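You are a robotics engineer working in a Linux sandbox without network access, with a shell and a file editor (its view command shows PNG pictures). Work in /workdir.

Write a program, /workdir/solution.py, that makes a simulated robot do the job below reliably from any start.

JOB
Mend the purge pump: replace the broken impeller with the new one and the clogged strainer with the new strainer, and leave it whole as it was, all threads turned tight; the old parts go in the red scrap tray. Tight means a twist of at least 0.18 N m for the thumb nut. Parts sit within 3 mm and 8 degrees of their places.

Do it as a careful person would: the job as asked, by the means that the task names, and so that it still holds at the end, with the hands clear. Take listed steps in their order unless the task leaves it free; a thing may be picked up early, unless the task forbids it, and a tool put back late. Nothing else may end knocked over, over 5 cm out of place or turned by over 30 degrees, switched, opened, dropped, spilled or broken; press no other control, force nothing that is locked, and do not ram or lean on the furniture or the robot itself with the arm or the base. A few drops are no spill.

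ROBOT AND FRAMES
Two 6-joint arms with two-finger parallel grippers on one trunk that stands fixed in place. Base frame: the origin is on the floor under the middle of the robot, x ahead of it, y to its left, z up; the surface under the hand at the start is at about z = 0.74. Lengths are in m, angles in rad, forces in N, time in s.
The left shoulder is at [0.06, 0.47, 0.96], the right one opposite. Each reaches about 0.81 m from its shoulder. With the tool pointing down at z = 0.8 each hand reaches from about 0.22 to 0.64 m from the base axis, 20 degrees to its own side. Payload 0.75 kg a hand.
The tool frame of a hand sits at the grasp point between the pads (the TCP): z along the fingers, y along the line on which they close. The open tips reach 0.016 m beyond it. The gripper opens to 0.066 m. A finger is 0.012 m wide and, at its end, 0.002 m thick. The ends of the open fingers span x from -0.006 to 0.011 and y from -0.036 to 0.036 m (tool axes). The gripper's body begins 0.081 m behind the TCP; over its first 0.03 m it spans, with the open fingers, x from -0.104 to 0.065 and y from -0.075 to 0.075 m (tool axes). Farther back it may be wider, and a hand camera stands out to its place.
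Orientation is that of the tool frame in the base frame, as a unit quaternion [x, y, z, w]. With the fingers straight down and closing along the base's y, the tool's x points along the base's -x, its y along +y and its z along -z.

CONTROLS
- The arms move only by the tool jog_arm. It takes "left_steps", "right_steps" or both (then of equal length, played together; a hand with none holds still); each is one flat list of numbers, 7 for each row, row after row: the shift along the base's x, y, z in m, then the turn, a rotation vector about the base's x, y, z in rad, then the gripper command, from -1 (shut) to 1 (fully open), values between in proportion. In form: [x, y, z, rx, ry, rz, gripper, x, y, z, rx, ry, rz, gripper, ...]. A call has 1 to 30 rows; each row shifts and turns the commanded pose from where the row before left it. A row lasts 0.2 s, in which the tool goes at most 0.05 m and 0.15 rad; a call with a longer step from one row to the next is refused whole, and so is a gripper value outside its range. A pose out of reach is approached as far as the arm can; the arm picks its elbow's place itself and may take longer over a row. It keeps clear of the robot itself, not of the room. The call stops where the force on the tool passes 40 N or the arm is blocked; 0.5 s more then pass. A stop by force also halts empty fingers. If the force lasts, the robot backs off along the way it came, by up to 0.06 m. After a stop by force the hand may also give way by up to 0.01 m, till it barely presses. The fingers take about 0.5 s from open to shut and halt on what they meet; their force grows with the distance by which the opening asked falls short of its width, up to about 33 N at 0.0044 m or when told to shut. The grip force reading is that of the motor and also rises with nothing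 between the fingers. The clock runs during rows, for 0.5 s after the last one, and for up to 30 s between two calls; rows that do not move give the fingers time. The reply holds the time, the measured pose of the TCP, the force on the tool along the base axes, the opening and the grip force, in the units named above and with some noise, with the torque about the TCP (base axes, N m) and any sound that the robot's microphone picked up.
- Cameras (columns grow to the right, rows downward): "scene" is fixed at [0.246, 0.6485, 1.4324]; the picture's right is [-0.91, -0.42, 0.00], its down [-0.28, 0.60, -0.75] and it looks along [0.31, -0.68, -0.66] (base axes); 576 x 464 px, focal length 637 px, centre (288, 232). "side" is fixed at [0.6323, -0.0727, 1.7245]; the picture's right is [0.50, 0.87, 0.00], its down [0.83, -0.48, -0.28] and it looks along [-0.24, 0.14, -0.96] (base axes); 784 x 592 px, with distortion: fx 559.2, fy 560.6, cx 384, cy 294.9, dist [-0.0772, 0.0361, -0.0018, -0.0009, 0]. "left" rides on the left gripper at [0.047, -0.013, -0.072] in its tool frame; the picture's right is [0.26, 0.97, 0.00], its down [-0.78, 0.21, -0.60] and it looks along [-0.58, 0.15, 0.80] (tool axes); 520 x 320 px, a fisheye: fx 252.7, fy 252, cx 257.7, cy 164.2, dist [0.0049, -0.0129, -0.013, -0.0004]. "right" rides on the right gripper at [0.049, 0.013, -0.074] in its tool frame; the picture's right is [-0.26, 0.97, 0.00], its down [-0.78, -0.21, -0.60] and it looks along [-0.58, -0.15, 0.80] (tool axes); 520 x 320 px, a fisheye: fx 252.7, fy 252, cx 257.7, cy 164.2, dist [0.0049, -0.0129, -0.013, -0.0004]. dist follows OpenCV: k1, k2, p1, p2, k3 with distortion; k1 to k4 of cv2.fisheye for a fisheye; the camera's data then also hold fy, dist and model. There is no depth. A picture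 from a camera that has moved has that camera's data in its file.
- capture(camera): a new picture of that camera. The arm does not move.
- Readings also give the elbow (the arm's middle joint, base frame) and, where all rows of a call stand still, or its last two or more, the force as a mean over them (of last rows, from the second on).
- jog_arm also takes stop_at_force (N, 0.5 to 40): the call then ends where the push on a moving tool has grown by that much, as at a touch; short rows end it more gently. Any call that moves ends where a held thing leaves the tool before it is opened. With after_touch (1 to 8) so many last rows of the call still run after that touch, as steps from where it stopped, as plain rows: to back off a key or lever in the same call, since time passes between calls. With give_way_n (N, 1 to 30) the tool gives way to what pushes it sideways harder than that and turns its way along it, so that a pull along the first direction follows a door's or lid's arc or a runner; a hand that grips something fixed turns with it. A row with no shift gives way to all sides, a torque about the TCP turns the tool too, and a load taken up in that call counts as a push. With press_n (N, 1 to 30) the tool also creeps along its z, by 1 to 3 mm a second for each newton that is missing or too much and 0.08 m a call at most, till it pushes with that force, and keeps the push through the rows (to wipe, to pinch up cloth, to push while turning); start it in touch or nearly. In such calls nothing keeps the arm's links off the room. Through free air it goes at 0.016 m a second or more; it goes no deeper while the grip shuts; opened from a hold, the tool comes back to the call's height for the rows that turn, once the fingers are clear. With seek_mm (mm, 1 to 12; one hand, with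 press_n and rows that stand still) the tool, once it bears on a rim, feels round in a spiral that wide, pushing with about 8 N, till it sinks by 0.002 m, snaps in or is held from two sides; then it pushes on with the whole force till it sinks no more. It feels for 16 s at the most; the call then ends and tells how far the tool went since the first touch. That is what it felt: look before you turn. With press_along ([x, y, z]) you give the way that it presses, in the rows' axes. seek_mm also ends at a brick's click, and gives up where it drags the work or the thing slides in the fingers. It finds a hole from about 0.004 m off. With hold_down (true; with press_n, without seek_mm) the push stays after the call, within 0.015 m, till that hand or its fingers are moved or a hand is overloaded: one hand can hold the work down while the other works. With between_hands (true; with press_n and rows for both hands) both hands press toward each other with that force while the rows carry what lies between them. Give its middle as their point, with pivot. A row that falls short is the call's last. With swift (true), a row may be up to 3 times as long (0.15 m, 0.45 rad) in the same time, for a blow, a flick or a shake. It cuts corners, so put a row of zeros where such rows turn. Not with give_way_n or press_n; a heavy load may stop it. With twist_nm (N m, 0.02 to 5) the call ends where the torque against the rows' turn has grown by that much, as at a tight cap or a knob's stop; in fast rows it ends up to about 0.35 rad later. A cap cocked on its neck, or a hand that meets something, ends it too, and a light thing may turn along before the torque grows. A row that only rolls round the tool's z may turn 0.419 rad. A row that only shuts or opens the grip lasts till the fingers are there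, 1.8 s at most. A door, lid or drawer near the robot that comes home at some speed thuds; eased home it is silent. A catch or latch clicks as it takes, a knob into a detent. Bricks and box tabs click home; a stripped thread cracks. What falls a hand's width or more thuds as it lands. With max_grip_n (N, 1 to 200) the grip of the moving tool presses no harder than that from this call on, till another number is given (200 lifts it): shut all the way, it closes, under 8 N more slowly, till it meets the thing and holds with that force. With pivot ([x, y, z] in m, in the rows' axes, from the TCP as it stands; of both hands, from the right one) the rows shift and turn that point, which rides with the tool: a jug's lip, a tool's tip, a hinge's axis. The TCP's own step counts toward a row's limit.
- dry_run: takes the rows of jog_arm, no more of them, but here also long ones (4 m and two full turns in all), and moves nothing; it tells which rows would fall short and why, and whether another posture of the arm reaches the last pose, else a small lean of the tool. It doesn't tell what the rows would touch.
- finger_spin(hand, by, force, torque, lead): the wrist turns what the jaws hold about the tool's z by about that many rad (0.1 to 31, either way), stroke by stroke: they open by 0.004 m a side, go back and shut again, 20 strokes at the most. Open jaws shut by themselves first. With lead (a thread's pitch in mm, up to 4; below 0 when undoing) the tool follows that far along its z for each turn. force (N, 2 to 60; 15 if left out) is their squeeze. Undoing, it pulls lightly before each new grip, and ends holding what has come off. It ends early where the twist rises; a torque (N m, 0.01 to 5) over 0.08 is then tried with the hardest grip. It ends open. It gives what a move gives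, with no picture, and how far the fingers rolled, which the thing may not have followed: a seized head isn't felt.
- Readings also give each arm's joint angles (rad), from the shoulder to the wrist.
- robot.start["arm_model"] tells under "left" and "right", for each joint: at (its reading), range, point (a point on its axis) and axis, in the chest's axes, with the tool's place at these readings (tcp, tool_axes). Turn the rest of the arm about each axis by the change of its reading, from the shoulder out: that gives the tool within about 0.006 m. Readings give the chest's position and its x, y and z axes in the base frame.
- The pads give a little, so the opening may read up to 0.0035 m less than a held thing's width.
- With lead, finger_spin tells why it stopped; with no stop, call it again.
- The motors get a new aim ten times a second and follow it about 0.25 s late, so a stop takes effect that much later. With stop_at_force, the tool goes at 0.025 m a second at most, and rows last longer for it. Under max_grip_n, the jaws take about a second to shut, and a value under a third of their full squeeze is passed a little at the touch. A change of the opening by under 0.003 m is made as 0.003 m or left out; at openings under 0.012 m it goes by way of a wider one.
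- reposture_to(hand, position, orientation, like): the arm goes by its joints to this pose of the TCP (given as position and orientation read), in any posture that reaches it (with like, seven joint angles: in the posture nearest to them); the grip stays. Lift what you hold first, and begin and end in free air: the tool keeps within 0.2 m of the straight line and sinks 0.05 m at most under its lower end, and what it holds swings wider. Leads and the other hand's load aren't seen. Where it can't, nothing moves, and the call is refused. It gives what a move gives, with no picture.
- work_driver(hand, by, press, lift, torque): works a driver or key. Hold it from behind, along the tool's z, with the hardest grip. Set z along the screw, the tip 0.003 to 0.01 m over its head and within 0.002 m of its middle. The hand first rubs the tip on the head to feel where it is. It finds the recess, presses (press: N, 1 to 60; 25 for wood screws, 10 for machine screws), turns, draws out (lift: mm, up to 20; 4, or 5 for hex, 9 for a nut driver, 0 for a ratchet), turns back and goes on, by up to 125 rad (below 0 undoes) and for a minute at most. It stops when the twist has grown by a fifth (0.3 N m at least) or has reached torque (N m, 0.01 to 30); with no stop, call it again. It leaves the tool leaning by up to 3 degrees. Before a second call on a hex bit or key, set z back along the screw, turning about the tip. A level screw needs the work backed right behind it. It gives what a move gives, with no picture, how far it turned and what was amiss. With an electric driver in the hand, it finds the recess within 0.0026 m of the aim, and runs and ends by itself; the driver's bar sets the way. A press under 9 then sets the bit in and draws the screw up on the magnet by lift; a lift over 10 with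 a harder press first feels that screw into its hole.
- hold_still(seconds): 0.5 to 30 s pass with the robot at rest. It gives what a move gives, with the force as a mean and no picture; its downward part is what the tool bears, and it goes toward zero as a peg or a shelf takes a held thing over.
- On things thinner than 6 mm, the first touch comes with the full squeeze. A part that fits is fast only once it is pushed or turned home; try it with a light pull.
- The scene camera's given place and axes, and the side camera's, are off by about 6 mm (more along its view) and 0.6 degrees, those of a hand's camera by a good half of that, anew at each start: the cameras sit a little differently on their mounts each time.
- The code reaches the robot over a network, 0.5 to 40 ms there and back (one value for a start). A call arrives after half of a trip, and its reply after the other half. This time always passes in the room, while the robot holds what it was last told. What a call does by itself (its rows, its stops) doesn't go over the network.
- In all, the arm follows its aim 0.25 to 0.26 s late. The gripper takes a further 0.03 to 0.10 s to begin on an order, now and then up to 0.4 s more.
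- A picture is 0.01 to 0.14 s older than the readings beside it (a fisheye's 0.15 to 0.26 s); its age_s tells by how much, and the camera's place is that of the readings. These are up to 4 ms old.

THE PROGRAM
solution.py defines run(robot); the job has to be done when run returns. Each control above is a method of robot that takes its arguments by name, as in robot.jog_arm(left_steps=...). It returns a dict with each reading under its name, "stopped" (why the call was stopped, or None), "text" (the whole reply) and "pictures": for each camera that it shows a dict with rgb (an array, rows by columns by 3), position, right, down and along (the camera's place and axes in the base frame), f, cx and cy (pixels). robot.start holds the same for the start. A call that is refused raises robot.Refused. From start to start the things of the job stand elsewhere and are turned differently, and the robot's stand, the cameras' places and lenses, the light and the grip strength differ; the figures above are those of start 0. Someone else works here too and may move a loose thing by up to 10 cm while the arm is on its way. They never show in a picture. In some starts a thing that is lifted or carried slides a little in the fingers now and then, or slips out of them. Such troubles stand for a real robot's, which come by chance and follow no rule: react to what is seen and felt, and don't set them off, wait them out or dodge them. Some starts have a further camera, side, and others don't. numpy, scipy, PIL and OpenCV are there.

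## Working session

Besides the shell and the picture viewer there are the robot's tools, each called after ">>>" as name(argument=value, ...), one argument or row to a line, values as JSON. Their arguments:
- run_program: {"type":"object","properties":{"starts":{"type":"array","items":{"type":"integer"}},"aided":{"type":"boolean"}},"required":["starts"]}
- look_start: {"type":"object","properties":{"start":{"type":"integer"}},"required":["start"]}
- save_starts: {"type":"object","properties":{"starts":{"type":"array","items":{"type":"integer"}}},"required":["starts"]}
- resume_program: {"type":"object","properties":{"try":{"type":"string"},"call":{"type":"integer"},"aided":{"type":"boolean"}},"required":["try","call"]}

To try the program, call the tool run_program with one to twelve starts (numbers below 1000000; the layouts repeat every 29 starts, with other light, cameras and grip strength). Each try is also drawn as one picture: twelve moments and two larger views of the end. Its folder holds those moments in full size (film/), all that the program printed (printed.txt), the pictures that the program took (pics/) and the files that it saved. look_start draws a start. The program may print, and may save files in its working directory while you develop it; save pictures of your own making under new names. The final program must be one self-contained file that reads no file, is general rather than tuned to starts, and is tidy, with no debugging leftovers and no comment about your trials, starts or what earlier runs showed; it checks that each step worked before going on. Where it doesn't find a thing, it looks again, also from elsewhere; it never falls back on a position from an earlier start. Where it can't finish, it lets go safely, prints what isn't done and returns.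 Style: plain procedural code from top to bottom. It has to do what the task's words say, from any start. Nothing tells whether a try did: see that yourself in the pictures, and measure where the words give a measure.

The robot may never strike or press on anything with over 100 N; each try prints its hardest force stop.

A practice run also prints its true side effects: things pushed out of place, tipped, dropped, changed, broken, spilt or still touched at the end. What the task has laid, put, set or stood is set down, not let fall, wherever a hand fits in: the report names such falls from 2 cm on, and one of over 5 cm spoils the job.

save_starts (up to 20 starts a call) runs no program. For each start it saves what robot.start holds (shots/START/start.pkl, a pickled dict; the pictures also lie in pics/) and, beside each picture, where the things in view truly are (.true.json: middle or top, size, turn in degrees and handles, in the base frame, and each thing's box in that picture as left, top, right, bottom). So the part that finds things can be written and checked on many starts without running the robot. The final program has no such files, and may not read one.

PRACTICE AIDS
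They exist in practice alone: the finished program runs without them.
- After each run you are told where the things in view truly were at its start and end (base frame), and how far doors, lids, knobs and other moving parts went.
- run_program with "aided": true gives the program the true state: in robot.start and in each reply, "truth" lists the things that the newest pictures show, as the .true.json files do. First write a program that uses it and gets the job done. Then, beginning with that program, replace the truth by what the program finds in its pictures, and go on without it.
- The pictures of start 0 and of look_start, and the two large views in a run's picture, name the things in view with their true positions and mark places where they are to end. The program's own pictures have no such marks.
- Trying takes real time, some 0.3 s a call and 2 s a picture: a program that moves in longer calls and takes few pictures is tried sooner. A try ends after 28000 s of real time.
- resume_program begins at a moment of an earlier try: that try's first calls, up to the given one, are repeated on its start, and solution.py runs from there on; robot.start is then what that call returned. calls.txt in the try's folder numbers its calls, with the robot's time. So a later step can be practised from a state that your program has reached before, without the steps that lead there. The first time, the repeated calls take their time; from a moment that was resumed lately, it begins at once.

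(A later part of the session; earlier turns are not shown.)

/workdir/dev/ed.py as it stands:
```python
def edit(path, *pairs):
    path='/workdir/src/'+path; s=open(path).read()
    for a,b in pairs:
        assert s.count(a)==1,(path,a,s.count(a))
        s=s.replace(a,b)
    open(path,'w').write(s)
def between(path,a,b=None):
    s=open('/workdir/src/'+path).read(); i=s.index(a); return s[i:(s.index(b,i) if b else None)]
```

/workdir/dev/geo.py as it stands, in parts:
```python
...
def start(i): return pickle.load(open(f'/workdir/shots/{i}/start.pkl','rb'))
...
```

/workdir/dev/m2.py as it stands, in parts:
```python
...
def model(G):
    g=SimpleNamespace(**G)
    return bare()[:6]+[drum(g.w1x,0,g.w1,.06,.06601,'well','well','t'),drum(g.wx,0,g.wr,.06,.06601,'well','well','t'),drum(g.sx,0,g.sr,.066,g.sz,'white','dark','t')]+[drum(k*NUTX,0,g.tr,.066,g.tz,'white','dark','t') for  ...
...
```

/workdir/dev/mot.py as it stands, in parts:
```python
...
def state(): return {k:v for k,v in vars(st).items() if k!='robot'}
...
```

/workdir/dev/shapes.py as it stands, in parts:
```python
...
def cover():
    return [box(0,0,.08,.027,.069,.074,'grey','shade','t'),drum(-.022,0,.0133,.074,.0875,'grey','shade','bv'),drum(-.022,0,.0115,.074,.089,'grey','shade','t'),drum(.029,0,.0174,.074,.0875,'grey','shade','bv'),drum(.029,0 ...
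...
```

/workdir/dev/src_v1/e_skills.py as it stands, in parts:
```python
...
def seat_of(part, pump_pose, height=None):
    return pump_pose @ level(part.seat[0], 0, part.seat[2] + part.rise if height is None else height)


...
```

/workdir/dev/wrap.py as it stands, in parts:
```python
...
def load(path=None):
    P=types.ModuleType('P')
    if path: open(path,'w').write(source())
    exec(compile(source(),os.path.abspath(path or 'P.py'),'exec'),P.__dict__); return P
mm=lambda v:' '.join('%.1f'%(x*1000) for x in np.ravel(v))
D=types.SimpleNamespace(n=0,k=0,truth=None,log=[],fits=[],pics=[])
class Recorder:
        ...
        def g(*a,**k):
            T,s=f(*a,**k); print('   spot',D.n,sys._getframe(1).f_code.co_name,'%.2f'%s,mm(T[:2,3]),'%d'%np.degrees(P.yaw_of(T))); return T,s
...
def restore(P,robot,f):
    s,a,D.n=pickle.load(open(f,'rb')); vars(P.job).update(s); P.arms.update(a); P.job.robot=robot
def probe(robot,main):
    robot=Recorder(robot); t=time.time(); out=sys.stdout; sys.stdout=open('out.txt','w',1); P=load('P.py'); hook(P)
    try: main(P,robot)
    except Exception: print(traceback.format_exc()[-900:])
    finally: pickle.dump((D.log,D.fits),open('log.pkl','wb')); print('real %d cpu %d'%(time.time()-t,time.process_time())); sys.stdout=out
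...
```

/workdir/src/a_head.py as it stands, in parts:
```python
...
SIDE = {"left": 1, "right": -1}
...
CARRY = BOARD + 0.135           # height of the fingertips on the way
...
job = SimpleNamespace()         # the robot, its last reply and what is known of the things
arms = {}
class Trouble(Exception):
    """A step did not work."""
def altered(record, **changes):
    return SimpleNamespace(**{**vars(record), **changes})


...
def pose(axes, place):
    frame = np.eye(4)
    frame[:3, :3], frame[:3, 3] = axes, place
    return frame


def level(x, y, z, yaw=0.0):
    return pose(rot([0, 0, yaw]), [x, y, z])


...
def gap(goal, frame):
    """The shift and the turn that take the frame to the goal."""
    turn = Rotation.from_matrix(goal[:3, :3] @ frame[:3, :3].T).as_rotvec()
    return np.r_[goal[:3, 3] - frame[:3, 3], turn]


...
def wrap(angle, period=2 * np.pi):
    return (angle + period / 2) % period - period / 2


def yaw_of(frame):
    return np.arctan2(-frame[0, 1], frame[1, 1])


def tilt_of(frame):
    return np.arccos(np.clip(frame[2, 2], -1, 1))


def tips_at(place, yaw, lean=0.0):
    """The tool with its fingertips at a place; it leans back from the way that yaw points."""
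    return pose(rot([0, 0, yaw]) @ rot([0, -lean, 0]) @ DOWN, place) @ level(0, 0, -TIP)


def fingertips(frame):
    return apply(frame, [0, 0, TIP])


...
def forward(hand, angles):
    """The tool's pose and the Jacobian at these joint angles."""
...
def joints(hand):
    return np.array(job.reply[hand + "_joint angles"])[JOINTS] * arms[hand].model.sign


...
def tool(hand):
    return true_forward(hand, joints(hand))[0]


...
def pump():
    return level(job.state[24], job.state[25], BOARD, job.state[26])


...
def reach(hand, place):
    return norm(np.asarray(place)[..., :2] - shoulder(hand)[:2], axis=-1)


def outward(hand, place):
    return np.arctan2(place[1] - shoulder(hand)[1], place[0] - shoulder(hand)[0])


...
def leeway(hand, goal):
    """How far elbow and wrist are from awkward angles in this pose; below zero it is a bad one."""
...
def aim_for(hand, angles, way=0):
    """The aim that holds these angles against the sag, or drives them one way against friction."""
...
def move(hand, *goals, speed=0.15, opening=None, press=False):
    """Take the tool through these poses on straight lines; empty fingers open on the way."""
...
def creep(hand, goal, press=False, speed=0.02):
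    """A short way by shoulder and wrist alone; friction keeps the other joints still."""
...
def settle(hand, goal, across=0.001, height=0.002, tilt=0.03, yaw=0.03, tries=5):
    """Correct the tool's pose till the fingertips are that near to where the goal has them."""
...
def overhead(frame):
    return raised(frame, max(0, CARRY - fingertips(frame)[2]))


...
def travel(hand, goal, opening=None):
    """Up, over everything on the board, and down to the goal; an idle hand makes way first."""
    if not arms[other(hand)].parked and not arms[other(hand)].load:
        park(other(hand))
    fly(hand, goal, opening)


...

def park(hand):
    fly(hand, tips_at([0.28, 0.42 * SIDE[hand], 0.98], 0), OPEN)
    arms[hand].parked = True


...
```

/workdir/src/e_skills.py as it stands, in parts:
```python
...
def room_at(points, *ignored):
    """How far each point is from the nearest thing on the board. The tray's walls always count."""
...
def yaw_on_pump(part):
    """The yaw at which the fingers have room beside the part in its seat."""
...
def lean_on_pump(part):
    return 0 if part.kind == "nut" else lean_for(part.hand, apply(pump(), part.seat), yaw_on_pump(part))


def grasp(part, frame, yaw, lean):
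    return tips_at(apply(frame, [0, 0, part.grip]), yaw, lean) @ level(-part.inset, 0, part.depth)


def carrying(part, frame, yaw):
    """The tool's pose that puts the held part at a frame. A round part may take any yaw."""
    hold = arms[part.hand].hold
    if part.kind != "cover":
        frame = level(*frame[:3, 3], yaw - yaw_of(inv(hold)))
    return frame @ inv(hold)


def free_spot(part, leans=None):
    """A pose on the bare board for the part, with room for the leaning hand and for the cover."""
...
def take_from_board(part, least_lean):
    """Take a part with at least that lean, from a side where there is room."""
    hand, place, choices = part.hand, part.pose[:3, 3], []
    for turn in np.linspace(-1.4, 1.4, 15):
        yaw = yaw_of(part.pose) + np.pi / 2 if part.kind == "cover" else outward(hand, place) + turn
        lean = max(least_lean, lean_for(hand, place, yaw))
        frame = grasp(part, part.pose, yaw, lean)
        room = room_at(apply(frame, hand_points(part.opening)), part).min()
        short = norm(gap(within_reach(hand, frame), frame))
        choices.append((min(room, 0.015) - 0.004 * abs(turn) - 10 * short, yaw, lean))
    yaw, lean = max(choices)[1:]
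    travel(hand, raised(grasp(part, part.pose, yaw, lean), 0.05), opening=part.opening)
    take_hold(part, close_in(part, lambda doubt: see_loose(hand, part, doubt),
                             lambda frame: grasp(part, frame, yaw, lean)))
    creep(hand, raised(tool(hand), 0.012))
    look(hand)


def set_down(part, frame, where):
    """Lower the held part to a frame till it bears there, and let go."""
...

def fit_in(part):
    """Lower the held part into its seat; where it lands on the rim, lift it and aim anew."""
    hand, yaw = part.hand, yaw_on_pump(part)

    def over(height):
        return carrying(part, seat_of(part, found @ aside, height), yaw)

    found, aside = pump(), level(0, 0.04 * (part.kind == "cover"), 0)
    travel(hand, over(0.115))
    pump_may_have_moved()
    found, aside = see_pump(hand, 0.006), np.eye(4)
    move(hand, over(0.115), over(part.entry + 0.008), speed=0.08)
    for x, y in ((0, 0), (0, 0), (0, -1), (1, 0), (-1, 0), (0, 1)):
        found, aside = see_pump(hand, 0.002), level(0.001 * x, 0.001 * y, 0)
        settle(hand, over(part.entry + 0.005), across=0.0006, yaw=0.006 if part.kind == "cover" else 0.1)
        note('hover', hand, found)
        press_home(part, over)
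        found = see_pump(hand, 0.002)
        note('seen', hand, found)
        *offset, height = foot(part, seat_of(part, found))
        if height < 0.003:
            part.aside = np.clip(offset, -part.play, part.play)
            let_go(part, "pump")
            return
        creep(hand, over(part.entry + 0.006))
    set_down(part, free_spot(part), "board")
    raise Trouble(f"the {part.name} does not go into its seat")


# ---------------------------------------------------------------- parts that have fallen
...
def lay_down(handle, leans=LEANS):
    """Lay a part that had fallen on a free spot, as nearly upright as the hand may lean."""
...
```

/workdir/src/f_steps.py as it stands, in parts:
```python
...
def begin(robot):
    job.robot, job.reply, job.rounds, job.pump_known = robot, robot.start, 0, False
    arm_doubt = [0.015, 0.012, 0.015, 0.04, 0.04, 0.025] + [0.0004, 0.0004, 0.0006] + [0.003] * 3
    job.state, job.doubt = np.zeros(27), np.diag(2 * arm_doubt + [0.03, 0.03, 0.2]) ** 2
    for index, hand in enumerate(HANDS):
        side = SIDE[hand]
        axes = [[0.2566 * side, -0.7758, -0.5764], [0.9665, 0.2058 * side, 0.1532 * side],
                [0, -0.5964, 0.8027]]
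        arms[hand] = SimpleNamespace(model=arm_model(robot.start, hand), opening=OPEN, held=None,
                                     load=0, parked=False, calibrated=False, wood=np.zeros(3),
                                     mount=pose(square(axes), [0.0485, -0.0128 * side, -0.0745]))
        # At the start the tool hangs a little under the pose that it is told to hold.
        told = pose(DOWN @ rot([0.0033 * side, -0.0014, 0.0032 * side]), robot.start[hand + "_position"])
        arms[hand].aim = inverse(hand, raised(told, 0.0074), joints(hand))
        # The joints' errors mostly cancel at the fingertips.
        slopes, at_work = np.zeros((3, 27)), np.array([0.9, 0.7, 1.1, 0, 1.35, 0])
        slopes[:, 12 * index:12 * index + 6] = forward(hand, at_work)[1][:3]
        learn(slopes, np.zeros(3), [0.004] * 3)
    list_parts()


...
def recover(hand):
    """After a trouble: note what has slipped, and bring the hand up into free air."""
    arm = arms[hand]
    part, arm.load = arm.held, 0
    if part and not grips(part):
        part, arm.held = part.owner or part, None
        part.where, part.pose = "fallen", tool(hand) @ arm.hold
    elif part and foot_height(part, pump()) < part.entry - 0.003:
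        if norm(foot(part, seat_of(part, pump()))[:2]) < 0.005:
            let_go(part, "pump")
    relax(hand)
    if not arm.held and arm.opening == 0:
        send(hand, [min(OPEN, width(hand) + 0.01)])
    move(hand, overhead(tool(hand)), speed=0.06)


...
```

```bash
cd /workdir; python3 - <<'EOF'
import sys; sys.path.insert(0,'dev')
from ed import *
edit('a_head.py',('''def park(hand):''','''def bend_wrist(hand):
    """A nearly straight wrist can't follow a line: lift the arm by its shoulder, and bend it anew."""
    tips, angles = fingertips(tool(hand)), joints(hand)
    lifted = angles - [0, max(0, CARRY + 0.07 - tips[2]) / reach(hand, tips), 0, 0, 0, 0]
    follow(hand, list(np.linspace(angles, lifted, 14)))
    bent = np.r_[lifted[:3], 0, 0.7, 0]
    frame = forward(hand, bent)[0]
    job.reply = job.robot.reposture_to(hand=hand, position=frame[:3, 3].tolist(),
                                       orientation=Rotation.from_matrix(frame[:3, :3]).as_quat().tolist(),
                                       like=np.insert(bent * arms[hand].model.sign, 2, 0).tolist())
    arms[hand].aim = aim_for(hand, joints(hand))


def park(hand):'''))
edit('e_skills.py',('''        choices.append((min(room, 0.015) - 0.004 * abs(turn) - 10 * short, yaw, lean))
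''','''        merit = min(room, 0.015) + 0.02 * min(leeway(hand, frame), 0) - 0.004 * abs(turn) - 10 * short
        choices.append((merit, yaw, lean))
'''),
('''        creep(hand, over(part.entry + 0.006))
    set_down(part, free_spot(part), "board")
''','''        creep(hand, over(part.entry + 0.006))
        if np.pi - tilt_of(arms[hand].hold) > 0.6:      # more pressing would turn it in the fingers
            break
    grip_anew(part)
'''),
('''def fit_in(part):''','''def grip_anew(part):
    """Count the held part as one that was picked up fallen: it is laid down and taken again."""
    arms[part.hand].held, part.where = altered(part, owner=part), "fallen"


def fit_in(part):'''))
edit('f_steps.py',('''    move(hand, overhead(tool(hand)), speed=0.06)
''','''    if joints(hand)[4] < 0.15 or abs(joints(hand)[3]) > 2:
        bend_wrist(hand)
        if arm.held and not arm.held.owner:
            grip_anew(arm.held)
    move(hand, overhead(tool(hand)), speed=0.06)
'''))
EOF
cat > dev/kin.py <<'EOF'
import sys,time; sys.path.insert(0,'/workdir/dev')
from wrap import *
P=load(); restore(P,None,'/workdir/runs/027_start304/state_1.pkl'); j=P.job
j.state[24:]=0.432,-0.008,np.radians(-86); j.board=P.level(.43,.03,P.BOARD,-np.pi/2); j.tray.pose=P.level(.5,-.205,P.BOARD,-np.pi/2)
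j.cover.where='board'; j.cover.pose=P.level(.33,-.17,P.BOARD,-1.57)
for n,y in zip(j.nuts,(.2,-.02)): n.where='board'; n.pose=P.level(.31,y,P.BOARD)
for p in j.new: p.where='pump'
log=[]
def setj(hand,q): j.reply[hand+'_joint angles']=np.insert(q*P.arms[hand].model.sign,2,0)
def follow(hand,path,press=False):
    for b,a in zip([P.joints(hand)]+path,path):
        log.append((a[4],abs(a[3]),np.abs(a-b)[:5].max(),a[2]))
        if np.abs(a-b)[:5].max()>.6 or a[2]<.45: raise P.Trouble('smooth %s'%np.round(a,2))
    setj(hand,path[-1])
P.follow=follow; P.send=lambda *a,**k:None; P.look=lambda h:None; P.grips=lambda p:True; P.note=lambda *a:None
P.see_loose=lambda h,t,d:t.pose; P.see_pump=lambda h,d:P.pump()
def st(): a=np.array(log); log.clear(); return 'b%.2f t%.2f s%.2f e%.2f'%(a[:,0].min(),a[:,1].max(),a[:,2].max(),a[:,3].min())
r=np.random.default_rng(int(sys.argv[2]))
for k in range(int(sys.argv[1])):
    part=j.new[k%2]
    while True:
        x,y=r.uniform(.28,.59),r.uniform(-.27,.33)
        if P.room_at(np.array([x,y,P.BOARD+.005]),part)>.03: break
    hand=part.hand='left' if y>0 else 'right'; part.where='board'; part.pose=P.level(x,y,P.BOARD); P.arms[hand].held=None
    for h in P.HANDS: setj(h,np.array([.9,.24,1.25,0,1.67,.89])); P.park(h)
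    log.clear(); out='%-8s %s %.2f %.2f r%.2f'%(part.kind,hand[0],x,y,P.reach(hand,[x,y]))
    try:
        P.take_from_board(part,P.lean_on_pump(part)); T=P.tool(hand); out+=' lean %.2f turn %.1f '%(np.pi-P.tilt_of(T),P.wrap(P.yaw_of(T)-P.outward(hand,T[:3,3])))+st()
        P.travel(hand,P.carrying(part,P.seat_of(part,P.pump(),.08),P.yaw_on_pump(part))); out+=' | '+st()
        if np.pi-P.tilt_of(T)>.4:
            P.arms[hand].hold=P.inv(P.grasp(part,np.eye(4),0,np.pi-P.tilt_of(T)+r.uniform(.05,.2)))
            P.grip_anew(part); P.lay_down(P.arms[hand].held); out+=' | lay '+st()+' r%.2f '%P.reach(hand,part.pose[:3,3])+part.where
    except P.Trouble as e: out+=' TROUBLE '+str(e)
    print(out); part.where='pump'
EOF
python3 dev/kin.py 50 0
```

```text
impeller r 0.29 -0.26 r0.31 lean 0.32 turn 1.1 b0.50 t0.66 s0.09 e2.22 | b0.58 t0.56 s0.20 e0.99
strainer l 0.53 0.28 r0.51 lean 0.42 turn 0.4 b0.50 t0.34 s0.08 e1.67 | b0.56 t0.29 s0.13 e0.98 | lay b0.61 t0.89 s0.25 e0.66 r0.44 board
impeller l 0.57 0.22 r0.57 lean 0.22 turn 0.0 b0.89 t0.09 s0.14 e1.13 | b0.95 t0.09 s0.06 e0.96
strainer l 0.28 0.24 r0.32 lean 0.42 turn 0.9 b0.45 t0.93 s0.14 e2.25 | b0.51 t0.75 s0.21 e0.99 | lay b0.61 t0.72 s0.24 e0.66 r0.44 board
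impeller l 0.55 0.05 r0.64 lean 0.50 turn -0.4 b0.73 t0.43 s0.17 e0.97 | b0.63 t0.41 s0.12 e0.97 | lay b0.61 t1.02 s0.26 e0.66 r0.44 board
strainer r 0.41 -0.25 r0.41 lean 0.14 turn -0.0 b0.62 t0.02 s0.08 e1.86 | b0.70 t0.02 s0.18 e0.94
impeller l 0.32 0.13 r0.43 lean 0.22 turn 0.0 b0.53 t0.09 s0.10 e1.88 | b0.61 t0.09 s0.21 e0.96
strainer l 0.40 0.33 r0.37 lean 0.42 turn 0.9 b0.49 t0.78 s0.13 e2.16 | b0.55 t0.66 s0.18 e0.99 | lay b0.72 t1.13 s0.36 e0.66 r0.44 board
impeller l 0.49 0.12 r0.56 lean 0.22 turn 0.0 b0.85 t0.09 s0.13 e1.21 | b0.91 t0.09 s0.07 e0.96
strainer l 0.43 0.26 r0.42 lean 0.42 turn 0.6 b0.44 t0.65 s0.10 e1.99 | b0.51 t0.54 s0.18 e0.99 | lay b0.63 t1.00 s0.26 e0.66 r0.44 board
impeller l 0.54 0.20 r0.55 lean 0.22 turn 0.0 b0.83 t0.09 s0.13 e1.26 | b0.89 t0.09 s0.08 e0.96
strainer l 0.35 0.26 r0.36 lean 0.42 turn 0.9 b0.49 t0.79 s0.12 e2.17 | b0.55 t0.67 s0.19 e0.99 | lay b0.61 t0.72 s0.24 e0.66 r0.44 board
impeller l 0.42 0.21 r0.45 lean 0.22 turn 0.0 b0.58 t0.09 s0.08 e1.79 | b0.65 t0.09 s0.17 e0.96
strainer r 0.41 -0.15 r0.47 lean 0.14 turn -0.0 b0.75 t0.02 s0.09 e1.59 | b0.81 t0.02 s0.20 e0.94
impeller l 0.31 0.08 r0.46 lean 0.22 turn 0.0 b0.62 t0.09 s0.11 e1.71 | b0.69 t0.09 s0.20 e0.96
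strainer l 0.37 0.13 r0.46 lean 0.42 turn 0.6 b0.50 t0.54 s0.10 e1.85 | b0.56 t0.47 s0.18 e0.99 | lay b0.61 t0.78 s0.25 e0.66 r0.44 board
impeller r 0.57 -0.05 r0.66 lean 0.60 turn 0.6 b0.80 t0.54 s0.22 e0.82 | b0.49 t0.51 s0.17 e0.82 | lay b0.54 t1.10 s0.25 e0.66 r0.46 board
strainer l 0.48 0.29 r0.45 lean 0.42 turn 0.6 b0.49 t0.56 s0.09 e1.87 | b0.56 t0.48 s0.16 e0.98 | lay b0.61 t0.83 s0.25 e0.66 r0.44 board
impeller l 0.58 0.03 r0.68 lean 0.62 turn -0.4 b0.69 t0.54 s0.20 e0.83 | b0.42 t0.51 s0.21 e0.83 | lay b0.47 t1.29 s0.34 e0.66 r0.44 board
strainer l 0.47 0.33 r0.44 lean 0.42 turn 0.6 b0.46 t0.61 s0.10 e1.94 | b0.52 t0.52 s0.16 e0.99 | lay b0.72 t1.13 s0.36 e0.66 r0.44 board
impeller l 0.42 0.18 r0.46 lean 0.22 turn 0.0 b0.61 t0.09 s0.08 e1.72 | b0.68 t0.09 s0.18 e0.96
strainer r 0.52 -0.02 r0.65 lean 0.68 turn 1.0 b0.93 t0.70 s0.31 e0.66 | b0.27 t0.69 s0.26 e0.66 | lay b0.32 t1.20 s0.27 e0.66 r0.46 board
impeller l 0.50 0.29 r0.48 lean 0.22 turn 0.0 b0.64 t0.09 s0.08 e1.65 | b0.71 t0.09 s0.13 e0.96
strainer l 0.57 0.31 r0.53 lean 0.42 turn 0.0 b0.45 t0.09 s0.08 e1.60 | b0.52 t0.09 s0.12 e0.98 | lay b0.61 t0.72 s0.24 e0.66 r0.44 board
impeller l 0.55 0.32 r0.51 lean 0.22 turn 0.0 b0.73 t0.09 s0.10 e1.48 | b0.79 t0.09 s0.11 e0.96
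strainer l 0.58 0.26 r0.56 lean 0.42 turn 0.0 b0.52 t0.09 s0.10 e1.45 | b0.59 t0.09 s0.10 e0.98 | lay b0.63 t1.00 s0.26 e0.66 r0.44 board
impeller l 0.53 0.28 r0.50 lean 0.22 turn 0.0 b0.71 t0.09 s0.10 e1.51 | b0.78 t0.09 s0.12 e0.96
strainer l 0.42 0.29 r0.40 lean 0.42 turn 0.8 b0.53 t0.69 s0.10 e2.03 | b0.59 t0.60 s0.18 e0.99 | lay b0.61 t0.72 s0.24 e0.66 r0.44 board
impeller l 0.29 0.16 r0.38 lean 0.22 turn -0.6 b0.53 t0.37 s0.08 e2.01 | b0.61 t0.33 s0.22 e0.96
strainer l 0.44 0.29 r0.42 lean 0.42 turn 0.7 b0.44 t0.66 s0.10 e2.01 | b0.50 t0.55 s0.17 e0.99 | lay b0.61 t0.72 s0.24 e0.66 r0.44 board
impeller l 0.58 0.07 r0.66 lean 0.52 turn -0.2 b0.68 t0.28 s0.17 e0.92 | b0.60 t0.27 s0.12 e0.92 | lay b0.61 t1.02 s0.26 e0.66 r0.44 board
strainer l 0.35 0.26 r0.36 lean 0.42 turn 0.9 b0.48 t0.80 s0.12 e2.18 | b0.55 t0.67 s0.19 e0.99 | lay b0.61 t0.78 s0.25 e0.66 r0.44 board
impeller l 0.53 0.07 r0.62 lean 0.40 turn -0.4 b0.82 t0.33 s0.17 e0.97 | b0.81 t0.32 s0.10 e0.97
strainer l 0.53 0.11 r0.60 lean 0.42 turn 0.0 b0.63 t0.09 s0.12 e1.23 | b0.69 t0.09 s0.07 e0.98 | lay b0.63 t1.00 s0.26 e0.66 r0.44 board
impeller l 0.46 0.24 r0.47 lean 0.22 turn 0.0 b0.62 t0.09 s0.08 e1.70 | b0.69 t0.09 s0.15 e0.96
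strainer r 0.54 -0.02 r0.65 lean 0.64 turn 0.8 b0.88 t0.65 s0.26 e0.77 | b0.34 t0.62 s0.25 e0.77 | lay b0.39 t1.20 s0.26 e0.66 r0.46 board
impeller l 0.30 0.12 r0.43 lean 0.22 turn 0.0 b0.54 t0.09 s0.11 e1.87 | b0.61 t0.09 s0.21 e0.96
strainer l 0.36 0.15 r0.44 lean 0.42 turn 0.6 b0.47 t0.60 s0.11 e1.93 | b0.53 t0.51 s0.20 e0.99 | lay b0.63 t1.00 s0.26 e0.66 r0.44 board
impeller l 0.32 0.25 r0.34 lean 0.21 turn 0.0 b0.38 t0.09 s0.10 e2.20 | b0.47 t0.09 s0.22 e0.95
strainer l 0.58 0.20 r0.59 lean 0.42 turn 0.0 b0.61 t0.09 s0.12 e1.27 | b0.67 t0.09 s0.08 e0.98 | lay b0.61 t0.83 s0.25 e0.66 r0.44 board
impeller l 0.36 0.25 r0.38 lean 0.22 turn 0.0 b0.44 t0.09 s0.09 e2.07 | b0.53 t0.09 s0.19 e0.96
strainer l 0.55 0.04 r0.66 lean 0.58 turn -0.6 b0.82 t0.61 s0.22 e0.84 | b0.61 t0.59 s0.15 e0.84 | lay b0.65 t1.21 s0.37 e0.66 r0.44 board
impeller r 0.59 -0.08 r0.66 lean 0.52 turn 0.2 b0.66 t0.18 s0.17 e0.93 | b0.64 t0.17 s0.09 e0.93 | lay b0.68 t0.98 s0.23 e0.66 r0.46 board
strainer l 0.55 0.22 r0.55 lean 0.42 turn 0.0 b0.51 t0.09 s0.09 e1.48 | b0.57 t0.09 s0.10 e0.98 | lay b0.62 t0.94 s0.26 e0.66 r0.44 board
impeller l 0.58 0.29 r0.55 lean 0.22 turn 0.0 b0.83 t0.09 s0.13 e1.25 | b0.89 t0.09 s0.08 e0.96
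strainer l 0.51 0.25 r0.50 lean 0.42 turn 0.4 b0.48 t0.35 s0.08 e1.69 | b0.55 t0.30 s0.14 e0.98 | lay b0.61 t0.78 s0.25 e0.66 r0.44 board
impeller l 0.32 0.13 r0.43 lean 0.22 turn 0.0 b0.54 t0.09 s0.10 e1.86 | b0.62 t0.09 s0.20 e0.96
strainer l 0.40 0.28 r0.39 lean 0.42 turn 0.8 b0.52 t0.71 s0.10 e2.06 | b0.58 t0.61 s0.18 e0.99 | lay b0.61 t0.89 s0.25 e0.66 r0.44 board
impeller l 0.31 0.32 r0.29 lean 0.22 turn 1.0 b0.50 t0.37 s0.11 e2.25 | b0.59 t0.29 s0.20 e0.96
strainer l 0.52 0.32 r0.48 lean 0.42 turn 0.4 b0.44 t0.40 s0.09 e1.78 | b0.51 t0.33 s0.14 e0.98 | lay b0.61 t0.89 s0.25 e0.66 r0.44 board
```

```bash
cd /workdir; cat > solution.py <<'EOF'
import sys; sys.path.insert(0,'/workdir/dev')
from wrap import *
def main(P,robot):
    P.begin(robot)
    for h in P.HANDS: P.park(h)
    for hand,tw,b in (('left',-.47,-.25),('right',.9,.02),('right',-2.3,.3)):
        P.travel(hand,P.tips_at([.5,.26*P.SIDE[hand],.86],P.outward(hand,[.5,.26*P.SIDE[hand]]),.4))
        q=P.joints(hand); g=q.copy(); g[4]=b; g2=g.copy(); g2[3]=tw; g2[5]=-tw
        try: P.follow(hand,list(np.linspace(q,g,8))+list(np.linspace(g,g2,12)))
        except P.Trouble as e: print(e)
        print('before',np.round(P.joints(hand),2),np.round(P.fingertips(P.tool(hand)),3))
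        try:
            P.recover(hand); print('after',np.round(P.joints(hand),3),np.round(P.fingertips(P.tool(hand)),3))
            print([ (l[1],l[2] if l[1]!='jog_arm' else '',l[3][hand+'_position'],l[3][hand+'_joint angles']) for l in D.log[-3:]])
            goal=P.tips_at([.4,.26*P.SIDE[hand],.9],0); P.travel(hand,goal); print('miss',mm(P.gap(goal,P.tool(hand))))
            P.settle(hand,goal); print('miss',mm(P.gap(goal,P.tool(hand))))
            P.park(hand)
        except Exception as e: print('ERR',repr(e))
def run(robot): probe(robot,main)
EOF
```

```text
(no output)
```

>>> run_program(
  starts=[158],
  aided=true,
)

```text
start 158: the program ran to its end; ended at 89 s after 35 calls; force stops 0; side effects: none; picture: runs/039_start158/film.png
truly, at the start (base frame, m): purge pump body middle [0.465, -0.025, 0.793], turned -84.0 degrees; new impeller middle [0.525, 0.12, 0.762], turned 22.0 degrees; new strainer middle [0.389, 0.152, 0.763], turned 167.0 degrees; pump cover middle [0.465, -0.025, 0.826], turned -84.0 degrees; thumb nut middle [0.458, 0.04, 0.832], turned -84.0 degrees; thumb nut middle [0.472, -0.091, 0.832], turned -84.0 degrees; red scrap tray top [0.5, -0.205, 0.753], turned -90.0 degrees; purge pump parts board middle [0.43, 0.03, 0.744], turned -90.0 degrees; red scrap tray middle [0.5, -0.205, 0.761], turned -90.0 degrees; folded teal t-shirt middle [0.373, -0.408, 0.771], turned -89.0 degrees; folded teal t-shirt middle [0.367, -0.403, 0.75], turned -91.0 degrees
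truly, at the end (base frame, m): purge pump body middle [0.465, -0.025, 0.793], turned -84.0 degrees; new impeller middle [0.525, 0.12, 0.762], turned 22.0 degrees; new strainer middle [0.389, 0.152, 0.763], turned 167.0 degrees; pump cover middle [0.465, -0.025, 0.826], turned -84.0 degrees; thumb nut middle [0.458, 0.04, 0.832], turned -84.0 degrees; thumb nut middle [0.472, -0.091, 0.832], turned -84.0 degrees; red scrap tray top [0.5, -0.205, 0.753], turned -90.0 degrees; folded teal t-shirt middle [0.373, -0.408, 0.771], turned -89.0 degrees; folded teal t-shirt middle [0.367, -0.403, 0.75], turned -91.0 degrees; red long-sleeved top middle [0.5, 0.448, 0.768], its own corners (two of the hem, then the upper outer ends) [[0.513, 0.364, 0.744], [0.469, 0.373, 0.741], [0.427, 0.452, 0.755], [0.498, 0.508, 0.755]], the middle of its top edge [0.419, 0.469, 0.753], 15% lying open; yellow t-shirt middle [0.593, -0.395, 0.769], its own corners (two of the hem, then the upper outer ends) [[0.642, -0.415, 0.742], [0.576, -0.41, 0.741], [0.508, -0.415, 0.741], [0.659, -0.357, 0.741]], the middle of its top edge [0.539, -0.38, 0.762], 20% lying open; red scrap tray middle [0.5, -0.205, 0.761], turned -90.0 degrees
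```

```bash
cd /workdir; cat runs/039_start158/out.txt
```

```text
before [ 0.44  0.32  1.83 -0.47 -0.25  0.47] [0.595 0.19  0.984]
after [0.442 0.286 1.801 0.002 0.794 0.   ] [0.474 0.274 0.874]
[('jog_arm', '', [0.5817, 0.1979, 0.9902], [0.443, 0.323, 0.0, 1.831, -0.471, -0.248, 0.468]), ('reposture_to', {'hand': 'left', 'position': [0.4752264178123785, 0.2733241173846498, 0.8693593959171375], 'orientation': [0.21695894321522383, 0.9654184165253822, -0.031519902044952613, 0.14107655286274043], 'like': [0.443, 0.323, 0.0, 1.829, 0.0, 0.7, 0.0]}, [0.476, 0.2744, 0.8671], [0.442, 0.328, 0.0, 1.831, -0.009, 0.693, 0.005]), ('jog_arm', '', [0.4703, 0.2757, 0.8902], [0.442, 0.286, 0.0, 1.801, 0.002, 0.794, 0.0])]
miss 4.8 -0.7 6.7 4.5 -24.8 2.2
miss 1.0 0.0 1.2 19.2 11.9 3.1
before [ 0.45  0.33  1.83  0.89  0.02 -0.91] [ 0.581 -0.215  0.936]
after [ 0.449  0.276  1.817 -0.003  0.764 -0.005] [ 0.474 -0.271  0.876]
[('jog_arm', '', [0.5696, -0.2221, 0.9582], [0.447, 0.304, 0.0, 1.834, 0.82, 0.021, 0.977]), ('reposture_to', {'hand': 'right', 'position': [0.4747881058880429, -0.2699587446594234, 0.8804064423502622], 'orientation': [-0.21945741595715723, 0.9631067431044552, 0.03450474915495121, 0.15189886850760315], 'like': [0.449, 0.29632842983041907, 0.0, 1.833, 0.0, 0.7, -0.0]}, [0.4745, -0.27, 0.8766], [0.449, 0.304, 0.0, 1.836, 0.002, 0.691, 0.003]), ('jog_arm', '', [0.4703, -0.2725, 0.8917], [0.449, 0.276, 0.0, 1.817, -0.003, 0.764, 0.005])]
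miss 3.0 1.1 4.6 0.4 -17.2 -7.0
miss 0.8 0.2 1.2 -13.6 2.4 0.9
before [ 0.44  0.33  1.84 -2.38  0.29  2.22] [ 0.619 -0.254  0.974]
after [ 0.438  0.274  1.801 -0.002  0.826 -0.   ] [ 0.47  -0.278  0.878]
[('jog_arm', '', [0.6041, -0.2567, 0.9805], [0.433, 0.332, 0.0, 1.847, -2.489, 0.29, -2.11]), ('reposture_to', {'hand': 'right', 'position': [0.4707647022392754, -0.2774360489323862, 0.8605689520209036], 'orientation': [-0.21489265737374239, 0.967583520639603, 0.028640126952235886, 0.12954929379075078], 'like': [0.438, 0.333, 0.0, 1.843, 0.0, 0.7, -0.0]}, [0.4687, -0.2792, 0.8561], [0.436, 0.34, 0.0, 1.848, 0.0, 0.7, -0.012]), ('jog_arm', '', [0.4665, -0.28, 0.8933], [0.438, 0.274, 0.0, 1.801, -0.002, 0.826, 0.0])]
miss 2.6 0.5 4.6 2.8 -12.2 8.9
miss 0.3 -0.5 1.8 -5.1 4.0 9.1
real 97 cpu 0
```

```bash
cd /workdir; python3 - <<'EOF'
import sys; sys.path.insert(0,'dev')
from ed import *
edit('a_head.py',(between('a_head.py','def bend_wrist','def park'),'''def bend_wrist(hand):
    """A nearly straight wrist can't follow a line: lift the arm by its shoulder, and bend it anew."""
    angles = joints(hand)
    bent = np.r_[angles[:3], 0, 0.7, 0]
    while fingertips(forward(hand, bent)[0])[2] < CARRY + 0.03:
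        bent[1] -= 0.02
    follow(hand, list(np.linspace(angles, np.r_[bent[:3], angles[3:]], 14)))
    frame, readings = forward(hand, bent)[0], np.insert(bent * arms[hand].model.sign, 2, 0)
    orientation = Rotation.from_matrix(frame[:3, :3]).as_quat()
    job.reply = job.robot.reposture_to(hand=hand, position=frame[:3, 3].tolist(),
                                       orientation=orientation.tolist(), like=readings.tolist())
    arms[hand].aim = aim_for(hand, joints(hand))


'''))
EOF
cat > solution.py <<'EOF'
import sys; sys.path.insert(0,'/workdir/dev')
from wrap import *
def main(P,robot):
    t=[t for t in robot.start['truth'] if t['name']=='purge pump body']
    natural='start158' in os.getcwd()
    print('cwd',os.getcwd())
    fit_in=P.fit_in; done=set()
    def forced(part):
        if part.kind not in done and (part.kind!='impeller' or np.pi-P.tilt_of(P.arms[part.hand].hold)<.5):
            done.add(part.kind)
            P.travel(part.hand,P.carrying(part,P.seat_of(part,P.pump(),part.entry+.015),P.yaw_on_pump(part)))
            print('FORCED',part.name,'lean %.2f'%(np.pi-P.tilt_of(P.arms[part.hand].hold)))
            P.grip_anew(part); raise P.Trouble('forced')
        print('FIT',part.name,'lean %.2f'%(np.pi-P.tilt_of(P.arms[part.hand].hold))); done.add(part.kind)
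        fit_in(part)
    P.fit_in=forced
    P.run(robot)
def run(robot): probe(robot,main)
EOF
cat dev/summ2.sh
```

```text
for d in runs/$1_start${2:-*}; do echo "== $d $(tail -1 $d/out.txt) hovers $(grep -c hover $d/out.txt)"; grep -E "^  !|Trouble|STEP.*False|Error|Not done|INJECT|HANDLE|FOUND|RELEASE" $d/out.txt | grep -vE "injected|thud" | sed 's/Trouble trying to/T:/; s/; the commanded.*//' | cut -c1-115 | uniq; grep -E "stroke|STEP screw" $d/out.txt | awk '{ if ($2=="stroke") {a=b;b=c;c=$NF} else printf "  twist %s %s %s;",a,b,c } END {print ""}'; done
```

>>> run_program(
  starts=[158,132,154,142],
  aided=true,
)

```text
start 158: the program ran to its end; ended at 1183 s after 769 calls; force stops 0; side effects: none; picture: runs/040_start158/film.png
truly, at the start (base frame, m): purge pump body middle [0.465, -0.025, 0.793], turned -84.0 degrees; new impeller middle [0.525, 0.12, 0.762], turned 22.0 degrees; new strainer middle [0.389, 0.152, 0.763], turned 167.0 degrees; pump cover middle [0.465, -0.025, 0.826], turned -84.0 degrees; thumb nut middle [0.458, 0.04, 0.832], turned -84.0 degrees; thumb nut middle [0.472, -0.091, 0.832], turned -84.0 degrees; red scrap tray top [0.5, -0.205, 0.753], turned -90.0 degrees; purge pump parts board middle [0.43, 0.03, 0.744], turned -90.0 degrees; red scrap tray middle [0.5, -0.205, 0.761], turned -90.0 degrees; folded teal t-shirt middle [0.373, -0.408, 0.771], turned -89.0 degrees; folded teal t-shirt middle [0.367, -0.403, 0.75], turned -91.0 degrees
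truly, at the end (base frame, m): purge pump body middle [0.465, -0.026, 0.793], turned -85.0 degrees; new impeller middle [0.463, -0.004, 0.816], turned 0.0 degrees; new strainer middle [0.468, -0.055, 0.817], turned 174.0 degrees; pump cover middle [0.465, -0.025, 0.826], turned -85.0 degrees; thumb nut middle [0.459, 0.04, 0.832], turned 7.0 degrees; thumb nut middle [0.47, -0.092, 0.832], turned 22.0 degrees; broken impeller middle [0.504, -0.229, 0.766], turned -107.0 degrees; clogged strainer middle [0.519, -0.175, 0.767], turned -99.0 degrees; red scrap tray top [0.502, -0.204, 0.753], turned -90.0 degrees; folded teal t-shirt middle [0.373, -0.408, 0.771], turned -89.0 degrees; folded teal t-shirt middle [0.367, -0.403, 0.75], turned -91.0 degrees; red long-sleeved top middle [0.5, 0.448, 0.768], its own corners (two of the hem, then the upper outer ends) [[0.513, 0.364, 0.744], [0.469, 0.373, 0.741], [0.427, 0.452, 0.755], [0.498, 0.508, 0.755]], the middle of its top edge [0.419, 0.469, 0.753], 15% lying open; yellow t-shirt middle [0.593, -0.395, 0.769], its own corners (two of the hem, then the upper outer ends) [[0.642, -0.415, 0.742], [0.576, -0.41, 0.741], [0.508, -0.415, 0.741], [0.659, -0.357, 0.741]], the middle of its top edge [0.539, -0.38, 0.762], 20% lying open; red scrap tray middle [0.502, -0.204, 0.761], turned -90.0 degrees

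start 132: the program ran to its end; ended at 1229 s after 784 calls; force stops 0; side effects: none; picture: runs/040_start132/film.png
truly, at the start (base frame, m): purge pump body middle [0.406, 0.012, 0.793], turned -114.0 degrees; new impeller middle [0.572, 0.018, 0.762], turned -99.0 degrees; new strainer middle [0.372, 0.196, 0.763], turned -96.0 degrees; pump cover middle [0.406, 0.012, 0.826], turned -114.0 degrees; thumb nut middle [0.433, 0.072, 0.832], turned -114.0 degrees; thumb nut middle [0.379, -0.048, 0.832], turned -114.0 degrees; red scrap tray top [0.5, -0.205, 0.753], turned -90.0 degrees; red scrap tray middle [0.5, -0.205, 0.761], turned -90.0 degrees; purge pump parts board middle [0.43, 0.03, 0.744], turned -90.0 degrees; folded teal t-shirt middle [0.373, -0.408, 0.771], turned -89.0 degrees; folded teal t-shirt middle [0.367, -0.403, 0.75], turned -91.0 degrees; yellow t-shirt middle [0.593, -0.395, 0.769], its own corners (two of the hem, then the upper outer ends) [[0.642, -0.415, 0.742], [0.576, -0.41, 0.741], [0.508, -0.415, 0.741], [0.659, -0.357, 0.741]], the middle of its top edge [0.539, -0.38, 0.762], 20% lying open
truly, at the end (base frame, m): purge pump body middle [0.406, 0.013, 0.793], turned -112.0 degrees; new impeller middle [0.414, 0.033, 0.816], turned 6.0 degrees; new strainer middle [0.395, -0.013, 0.817], turned -67.0 degrees; pump cover middle [0.407, 0.013, 0.826], turned -112.0 degrees; thumb nut middle [0.43, 0.074, 0.832], turned -94.0 degrees; thumb nut middle [0.382, -0.048, 0.832], turned -104.0 degrees; broken impeller middle [0.501, -0.181, 0.766], turned -133.0 degrees; clogged strainer middle [0.482, -0.232, 0.767], turned -137.0 degrees; red scrap tray top [0.501, -0.205, 0.753], turned -90.0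 degrees; folded teal t-shirt middle [0.373, -0.408, 0.771], turned -89.0 degrees; folded teal t-shirt middle [0.367, -0.403, 0.75], turned -91.0 degrees; red long-sleeved top middle [0.5, 0.448, 0.768], its own corners (two of the hem, then the upper outer ends) [[0.513, 0.364, 0.744], [0.469, 0.373, 0.741], [0.427, 0.452, 0.755], [0.498, 0.508, 0.755]], the middle of its top edge [0.419, 0.469, 0.753], 15% lying open; yellow t-shirt middle [0.593, -0.395, 0.769], its own corners (two of the hem, then the upper outer ends) [[0.642, -0.415, 0.742], [0.576, -0.41, 0.741], [0.508, -0.415, 0.741], [0.659, -0.357, 0.741]], the middle of its top edge [0.539, -0.38, 0.762], 20% lying open; red scrap tray middle [0.501, -0.205, 0.761], turned -90.0 degrees

start 154: the program ran to its end; ended at 1172 s after 770 calls; force stops 0; side effects: none; picture: runs/040_start154/film.png
truly, at the start (base frame, m): purge pump body middle [0.442, -0.044, 0.793], turned -76.0 degrees; new impeller middle [0.577, -0.013, 0.762], turned -95.0 degrees; new strainer middle [0.436, 0.181, 0.763], turned 74.0 degrees; pump cover middle [0.442, -0.044, 0.826], turned -76.0 degrees; thumb nut middle [0.426, 0.02, 0.832], turned -76.0 degrees; thumb nut middle [0.458, -0.108, 0.832], turned -76.0 degrees; red scrap tray top [0.55, -0.255, 0.753], turned -90.0 degrees; purge pump parts board middle [0.48, -0.02, 0.744], turned -90.0 degrees; red scrap tray middle [0.55, -0.255, 0.761], turned -90.0 degrees; red long-sleeved top middle [0.55, 0.398, 0.768], its own corners (two of the hem, then the upper outer ends) [[0.563, 0.314, 0.744], [0.519, 0.323, 0.741], [0.477, 0.402, 0.755], [0.548, 0.458, 0.755]], the middle of its top edge [0.469, 0.419, 0.753], 15% lying open
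truly, at the end (base frame, m): purge pump body middle [0.445, -0.045, 0.793], turned -75.0 degrees; new impeller middle [0.438, -0.023, 0.816], turned -112.0 degrees; new strainer middle [0.452, -0.072, 0.817], turned 42.0 degrees; pump cover middle [0.444, -0.044, 0.826], turned -74.0 degrees; thumb nut middle [0.427, 0.019, 0.832], turned 124.0 degrees; thumb nut middle [0.462, -0.108, 0.832], turned -145.0 degrees; broken impeller middle [0.555, -0.277, 0.766], turned -97.0 degrees; clogged strainer middle [0.572, -0.223, 0.767], turned -97.0 degrees; red scrap tray top [0.552, -0.255, 0.753], turned -90.0 degrees; folded teal t-shirt middle [0.423, -0.458, 0.771], turned -89.0 degrees; folded teal t-shirt middle [0.417, -0.452, 0.75], turned -91.0 degrees; red long-sleeved top middle [0.55, 0.398, 0.768], its own corners (two of the hem, then the upper outer ends) [[0.563, 0.314, 0.744], [0.519, 0.323, 0.741], [0.477, 0.402, 0.755], [0.548, 0.458, 0.755]], the middle of its top edge [0.469, 0.419, 0.753], 15% lying open; red scrap tray middle [0.552, -0.255, 0.761], turned -90.0 degrees; yellow t-shirt middle [0.644, -0.445, 0.769], its own corners (two of the hem, then the upper outer ends) [[0.692, -0.465, 0.742], [0.626, -0.459, 0.741], [0.558, -0.465, 0.741], [0.709, -0.407, 0.741]], the middle of its top edge [0.589, -0.43, 0.762], 20% lying open

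start 142: the program ran to its end; ended at 1280 s after 875 calls; force stops 0; side effects: none; picture: runs/040_start142/film.png
truly, at the start (base frame, m): purge pump body middle [0.439, -0.008, 0.793], turned -56.0 degrees; new impeller middle [0.572, 0.111, 0.762], turned -96.0 degrees; new strainer middle [0.352, 0.161, 0.763], turned -170.0 degrees; pump cover middle [0.439, -0.008, 0.826], turned -56.0 degrees; thumb nut middle [0.403, 0.047, 0.832], turned -56.0 degrees; thumb nut middle [0.476, -0.063, 0.832], turned -56.0 degrees; red scrap tray top [0.486, -0.207, 0.753], turned -90.0 degrees; purge pump parts board middle [0.416, 0.028, 0.744], turned -90.0 degrees; red scrap tray middle [0.486, -0.207, 0.761], turned -90.0 degrees; folded teal t-shirt middle [0.373, -0.408, 0.771], turned -89.0 degrees; folded teal t-shirt middle [0.367, -0.402, 0.75], turned -91.0 degrees
truly, at the end (base frame, m): purge pump body middle [0.446, -0.006, 0.793], turned -58.0 degrees; new impeller middle [0.434, 0.012, 0.816], turned -151.0 degrees; new strainer middle [0.462, -0.03, 0.817], turned 162.0 degrees; pump cover middle [0.447, -0.007, 0.826], turned -57.0 degrees; thumb nut middle [0.411, 0.049, 0.832], turned 20.0 degrees; thumb nut middle [0.482, -0.062, 0.832], turned -116.0 degrees; broken impeller middle [0.478, -0.206, 0.766], turned -85.0 degrees; clogged strainer middle [0.513, -0.17, 0.767], turned -75.0 degrees; red scrap tray top [0.496, -0.201, 0.753], turned -90.0 degrees; folded teal t-shirt middle [0.373, -0.408, 0.771], turned -89.0 degrees; folded teal t-shirt middle [0.367, -0.402, 0.75], turned -91.0 degrees; red long-sleeved top middle [0.5, 0.448, 0.768], its own corners (two of the hem, then the upper outer ends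) [[0.513, 0.364, 0.744], [0.469, 0.373, 0.741], [0.427, 0.452, 0.755], [0.498, 0.508, 0.755]], the middle of its top edge [0.419, 0.469, 0.753], 15% lying open; yellow t-shirt middle [0.594, -0.395, 0.769], its own corners (two of the hem, then the upper outer ends) [[0.642, -0.415, 0.742], [0.576, -0.409, 0.741], [0.508, -0.415, 0.741], [0.659, -0.357, 0.741]], the middle of its top edge [0.539, -0.38, 0.762], 20% lying open; red scrap tray middle [0.496, -0.201, 0.761], turned -90.0 degrees
```

```bash
cd /workdir; for s in 158 132 154 142; do echo == $s; grep -E "FORCED|FIT|Trouble|mended|Not done|Error| seen foot|  ! " runs/040_start$s/out.txt | cut -c1-130; done
```

```text
== 158
FORCED new impeller lean 0.16
Trouble trying to fit the new impeller: forced
FIT new impeller lean 0.10
  365 seen foot 1.2 1.0 -0.2 tilt -28.2 -19.8 yaw 0 defl 0 25 1 -3 -7 0 w 12.7 Fz 10.0 M -0.01
FORCED new strainer lean 0.32
Trouble trying to fit the new strainer: forced
FIT new strainer lean 0.34
  445 seen foot -0.2 0.5 -0.5 tilt 7.6 12.5 yaw 0 defl 0 19 3 3 -6 0 w 22.6 Fz 3.9 M 0.02
FORCED cover lean 0.17
Trouble trying to fit the cover: forced
FIT cover lean 0.17
  498 seen foot -1.1 0.9 0.8 tilt -1.1 3.2 yaw 1 defl 0 23 2 -2 3 0 w 34.6 Fz 5.2 M 0.06
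FORCED left nut lean 0.01
Trouble trying to screw the left nut tight: forced
FIT left nut lean 0.01
  549 seen foot 0.0 -0.0 5.7 tilt 13.0 9.2 yaw 0 defl 0 22 0 -7 -7 0 w 24.4 Fz 5.4 M -0.02
FIT right nut lean 0.02
  661 seen foot 0.3 0.0 6.7 tilt -21.7 26.7 yaw 0 defl 0 21 0 4 -4 0 w 25.2 Fz 4.0 M 0.01
The pump is mended.
== 132
  ! 227 stopped in row 24 (right hand): the held thing left the tool; the commanded pose is now the measured one ['stopped in row 
Trouble trying to take off the right nut: the right arm stopped in row 24 (right hand): the held thing left the tool; the commande
FIT new impeller lean 0.68
  358 seen foot 1.9 3.4 17.6 tilt -10.4 -14.1 yaw 0 defl -2 21 0 21 7 -24 w 12.2 Fz 6.1 M 0.03
Trouble trying to fit the new impeller: the new impeller does not go into its seat
FIT new impeller lean 0.09
  395 seen foot 0.2 1.6 0.1 tilt 5.0 -18.7 yaw 0 defl 0 24 -2 1 -4 0 w 12.6 Fz 10.6 M 0.03
FORCED new strainer lean 0.18
Trouble trying to fit the new strainer: forced
FIT new strainer lean 0.20
  474 seen foot 0.5 0.5 -1.2 tilt 3.3 20.4 yaw 0 defl 0 18 4 0 -2 0 w 22.4 Fz 2.7 M 0.02
FORCED cover lean 0.12
Trouble trying to fit the cover: forced
FIT cover lean 0.10
  532 seen foot 0.1 1.1 0.9 tilt 8.1 1.2 yaw 1 defl 0 24 0 -3 -4 0 w 26.2 Fz 4.9 M 0.0
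FORCED left nut lean 0.02
Trouble trying to screw the left nut tight: forced
FIT left nut lean 0.04
  586 seen foot -0.3 0.4 6.4 tilt 21.2 -22.5 yaw 0 defl -1 22 0 -4 -6 0 w 24.5 Fz 9.6 M 0.03
FIT right nut lean 0.03
  698 seen foot 0.0 -0.0 6.5 tilt -20.6 5.5 yaw 0 defl 0 23 0 -5 -4 0 w 24.5 Fz 5.5 M -0.04
The pump is mended.
== 154
FIT new impeller lean 0.69
  324 seen foot -1.0 0.3 0.3 tilt 22.6 8.8 yaw 0 defl 1 22 0 -8 -1 -14 w 12.3 Fz 5.9 M 0.01
FORCED new strainer lean 0.41
Trouble trying to fit the new strainer: forced
FIT new strainer lean 0.41
  398 seen foot 1.3 0.2 8.5 tilt 5.4 -2.5 yaw 0 defl 0 22 4 3 -1 0 w 22.5 Fz 3.9 M -0.04
  409 seen foot 0.7 0.2 -0.9 tilt 24.9 12.6 yaw 0 defl 0 19 2 6 7 0 w 22.5 Fz 3.5 M -0.04
FORCED cover lean 0.12
Trouble trying to fit the cover: forced
FIT cover lean 0.11
  461 seen foot -0.5 1.1 3.7 tilt -26.5 15.3 yaw 0 defl 0 27 0 0 -3 2 w 34.5 Fz 7.7 M 0.03
  471 seen foot -1.6 2.5 22.1 tilt 3.1 5.4 yaw 1 defl 0 24 7 -2 0 0 w 34.5 Fz 5.9 M 0.09
  482 seen foot -0.9 0.5 0.7 tilt -5.1 0.9 yaw 3 defl 0 21 6 -2 -6 -3 w 34.5 Fz 4.4 M 0.05
FORCED left nut lean 0.01
Trouble trying to screw the left nut tight: forced
FIT left nut lean 0.02
  538 seen foot 0.2 -0.1 7.1 tilt 17.7 16.5 yaw 0 defl 0 23 4 5 -10 -1 w 24.6 Fz 8.5 M 0.01
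FIT right nut lean 0.01
  632 seen foot 0.0 -0.4 5.7 tilt -28.6 15.2 yaw 0 defl 0 20 0 -3 -6 0 w 24.3 Fz 4.2 M -0.02
The pump is mended.
== 142
FORCED new impeller lean 0.42
Trouble trying to fit the new impeller: forced
FIT new impeller lean 0.17
  364 seen foot 1.6 0.4 -0.5 tilt -29.9 -2.2 yaw 0 defl 0 24 0 -3 -3 0 w 12.6 Fz 9.5 M 0.03
FORCED new strainer lean 0.46
Trouble trying to fit the new strainer: forced
FIT new strainer lean 0.46
  448 seen foot 0.5 0.1 -0.8 tilt 0.3 19.5 yaw 0 defl 0 20 0 5 9 0 w 22.4 Fz 6.7 M 0.0
FORCED cover lean 0.04
Trouble trying to fit the cover: forced
FIT cover lean 0.03
  500 seen foot -0.5 0.5 23.4 tilt -5.4 -52.9 yaw -8 defl 0 22 4 5 0 2 w 34.3 Fz 5.7 M 0.04
  508 seen foot -0.4 4.7 20.9 tilt 7.7 47.6 yaw 18 defl 2 28 0 -3 2 1 w 34.3 Fz 8.5 M -0.06
  516 seen foot 1.3 -2.3 22.5 tilt -5.7 -45.0 yaw -10 defl 0 25 5 4 -8 0 w 34.3 Fz 5.0 M -0.06
  528 seen foot 0.4 -0.5 2.8 tilt -1.1 21.9 yaw 2 defl 0 27 0 3 -8 0 w 34.3 Fz 10.4 M 0.01
FORCED left nut lean 0.01
Trouble trying to screw the left nut tight: forced
FIT left nut lean 0.02
  579 seen foot 0.0 -0.7 5.0 tilt 16.8 -3.1 yaw 0 defl 0 22 0 3 -7 0 w 24.1 Fz 8.3 M 0.02
FIT right nut lean 0.03
  694 seen foot 0.1 -0.2 11.5 tilt -33.5 24.2 yaw 0 defl 0 25 5 -2 -17 -5 w 24.8 Fz 11.1 M -0.01
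  704 seen foot 0.2 -1.9 6.6 tilt -28.7 23.0 yaw 0 defl 0 16 14 -7 -22 0 w 25.2 Fz 7.3 M -0.04
Trouble trying to screw the right nut tight: the right nut does not come tight on the cover
  ! 812 stopped in row 1 (right hand): the held thing left the tool; the commanded pose is now the measured one ['stopped in row 1
Trouble trying to screw the right nut tight: the right arm stopped in row 1 (right hand): the held thing left the tool; the comman
The pump is mended.
```

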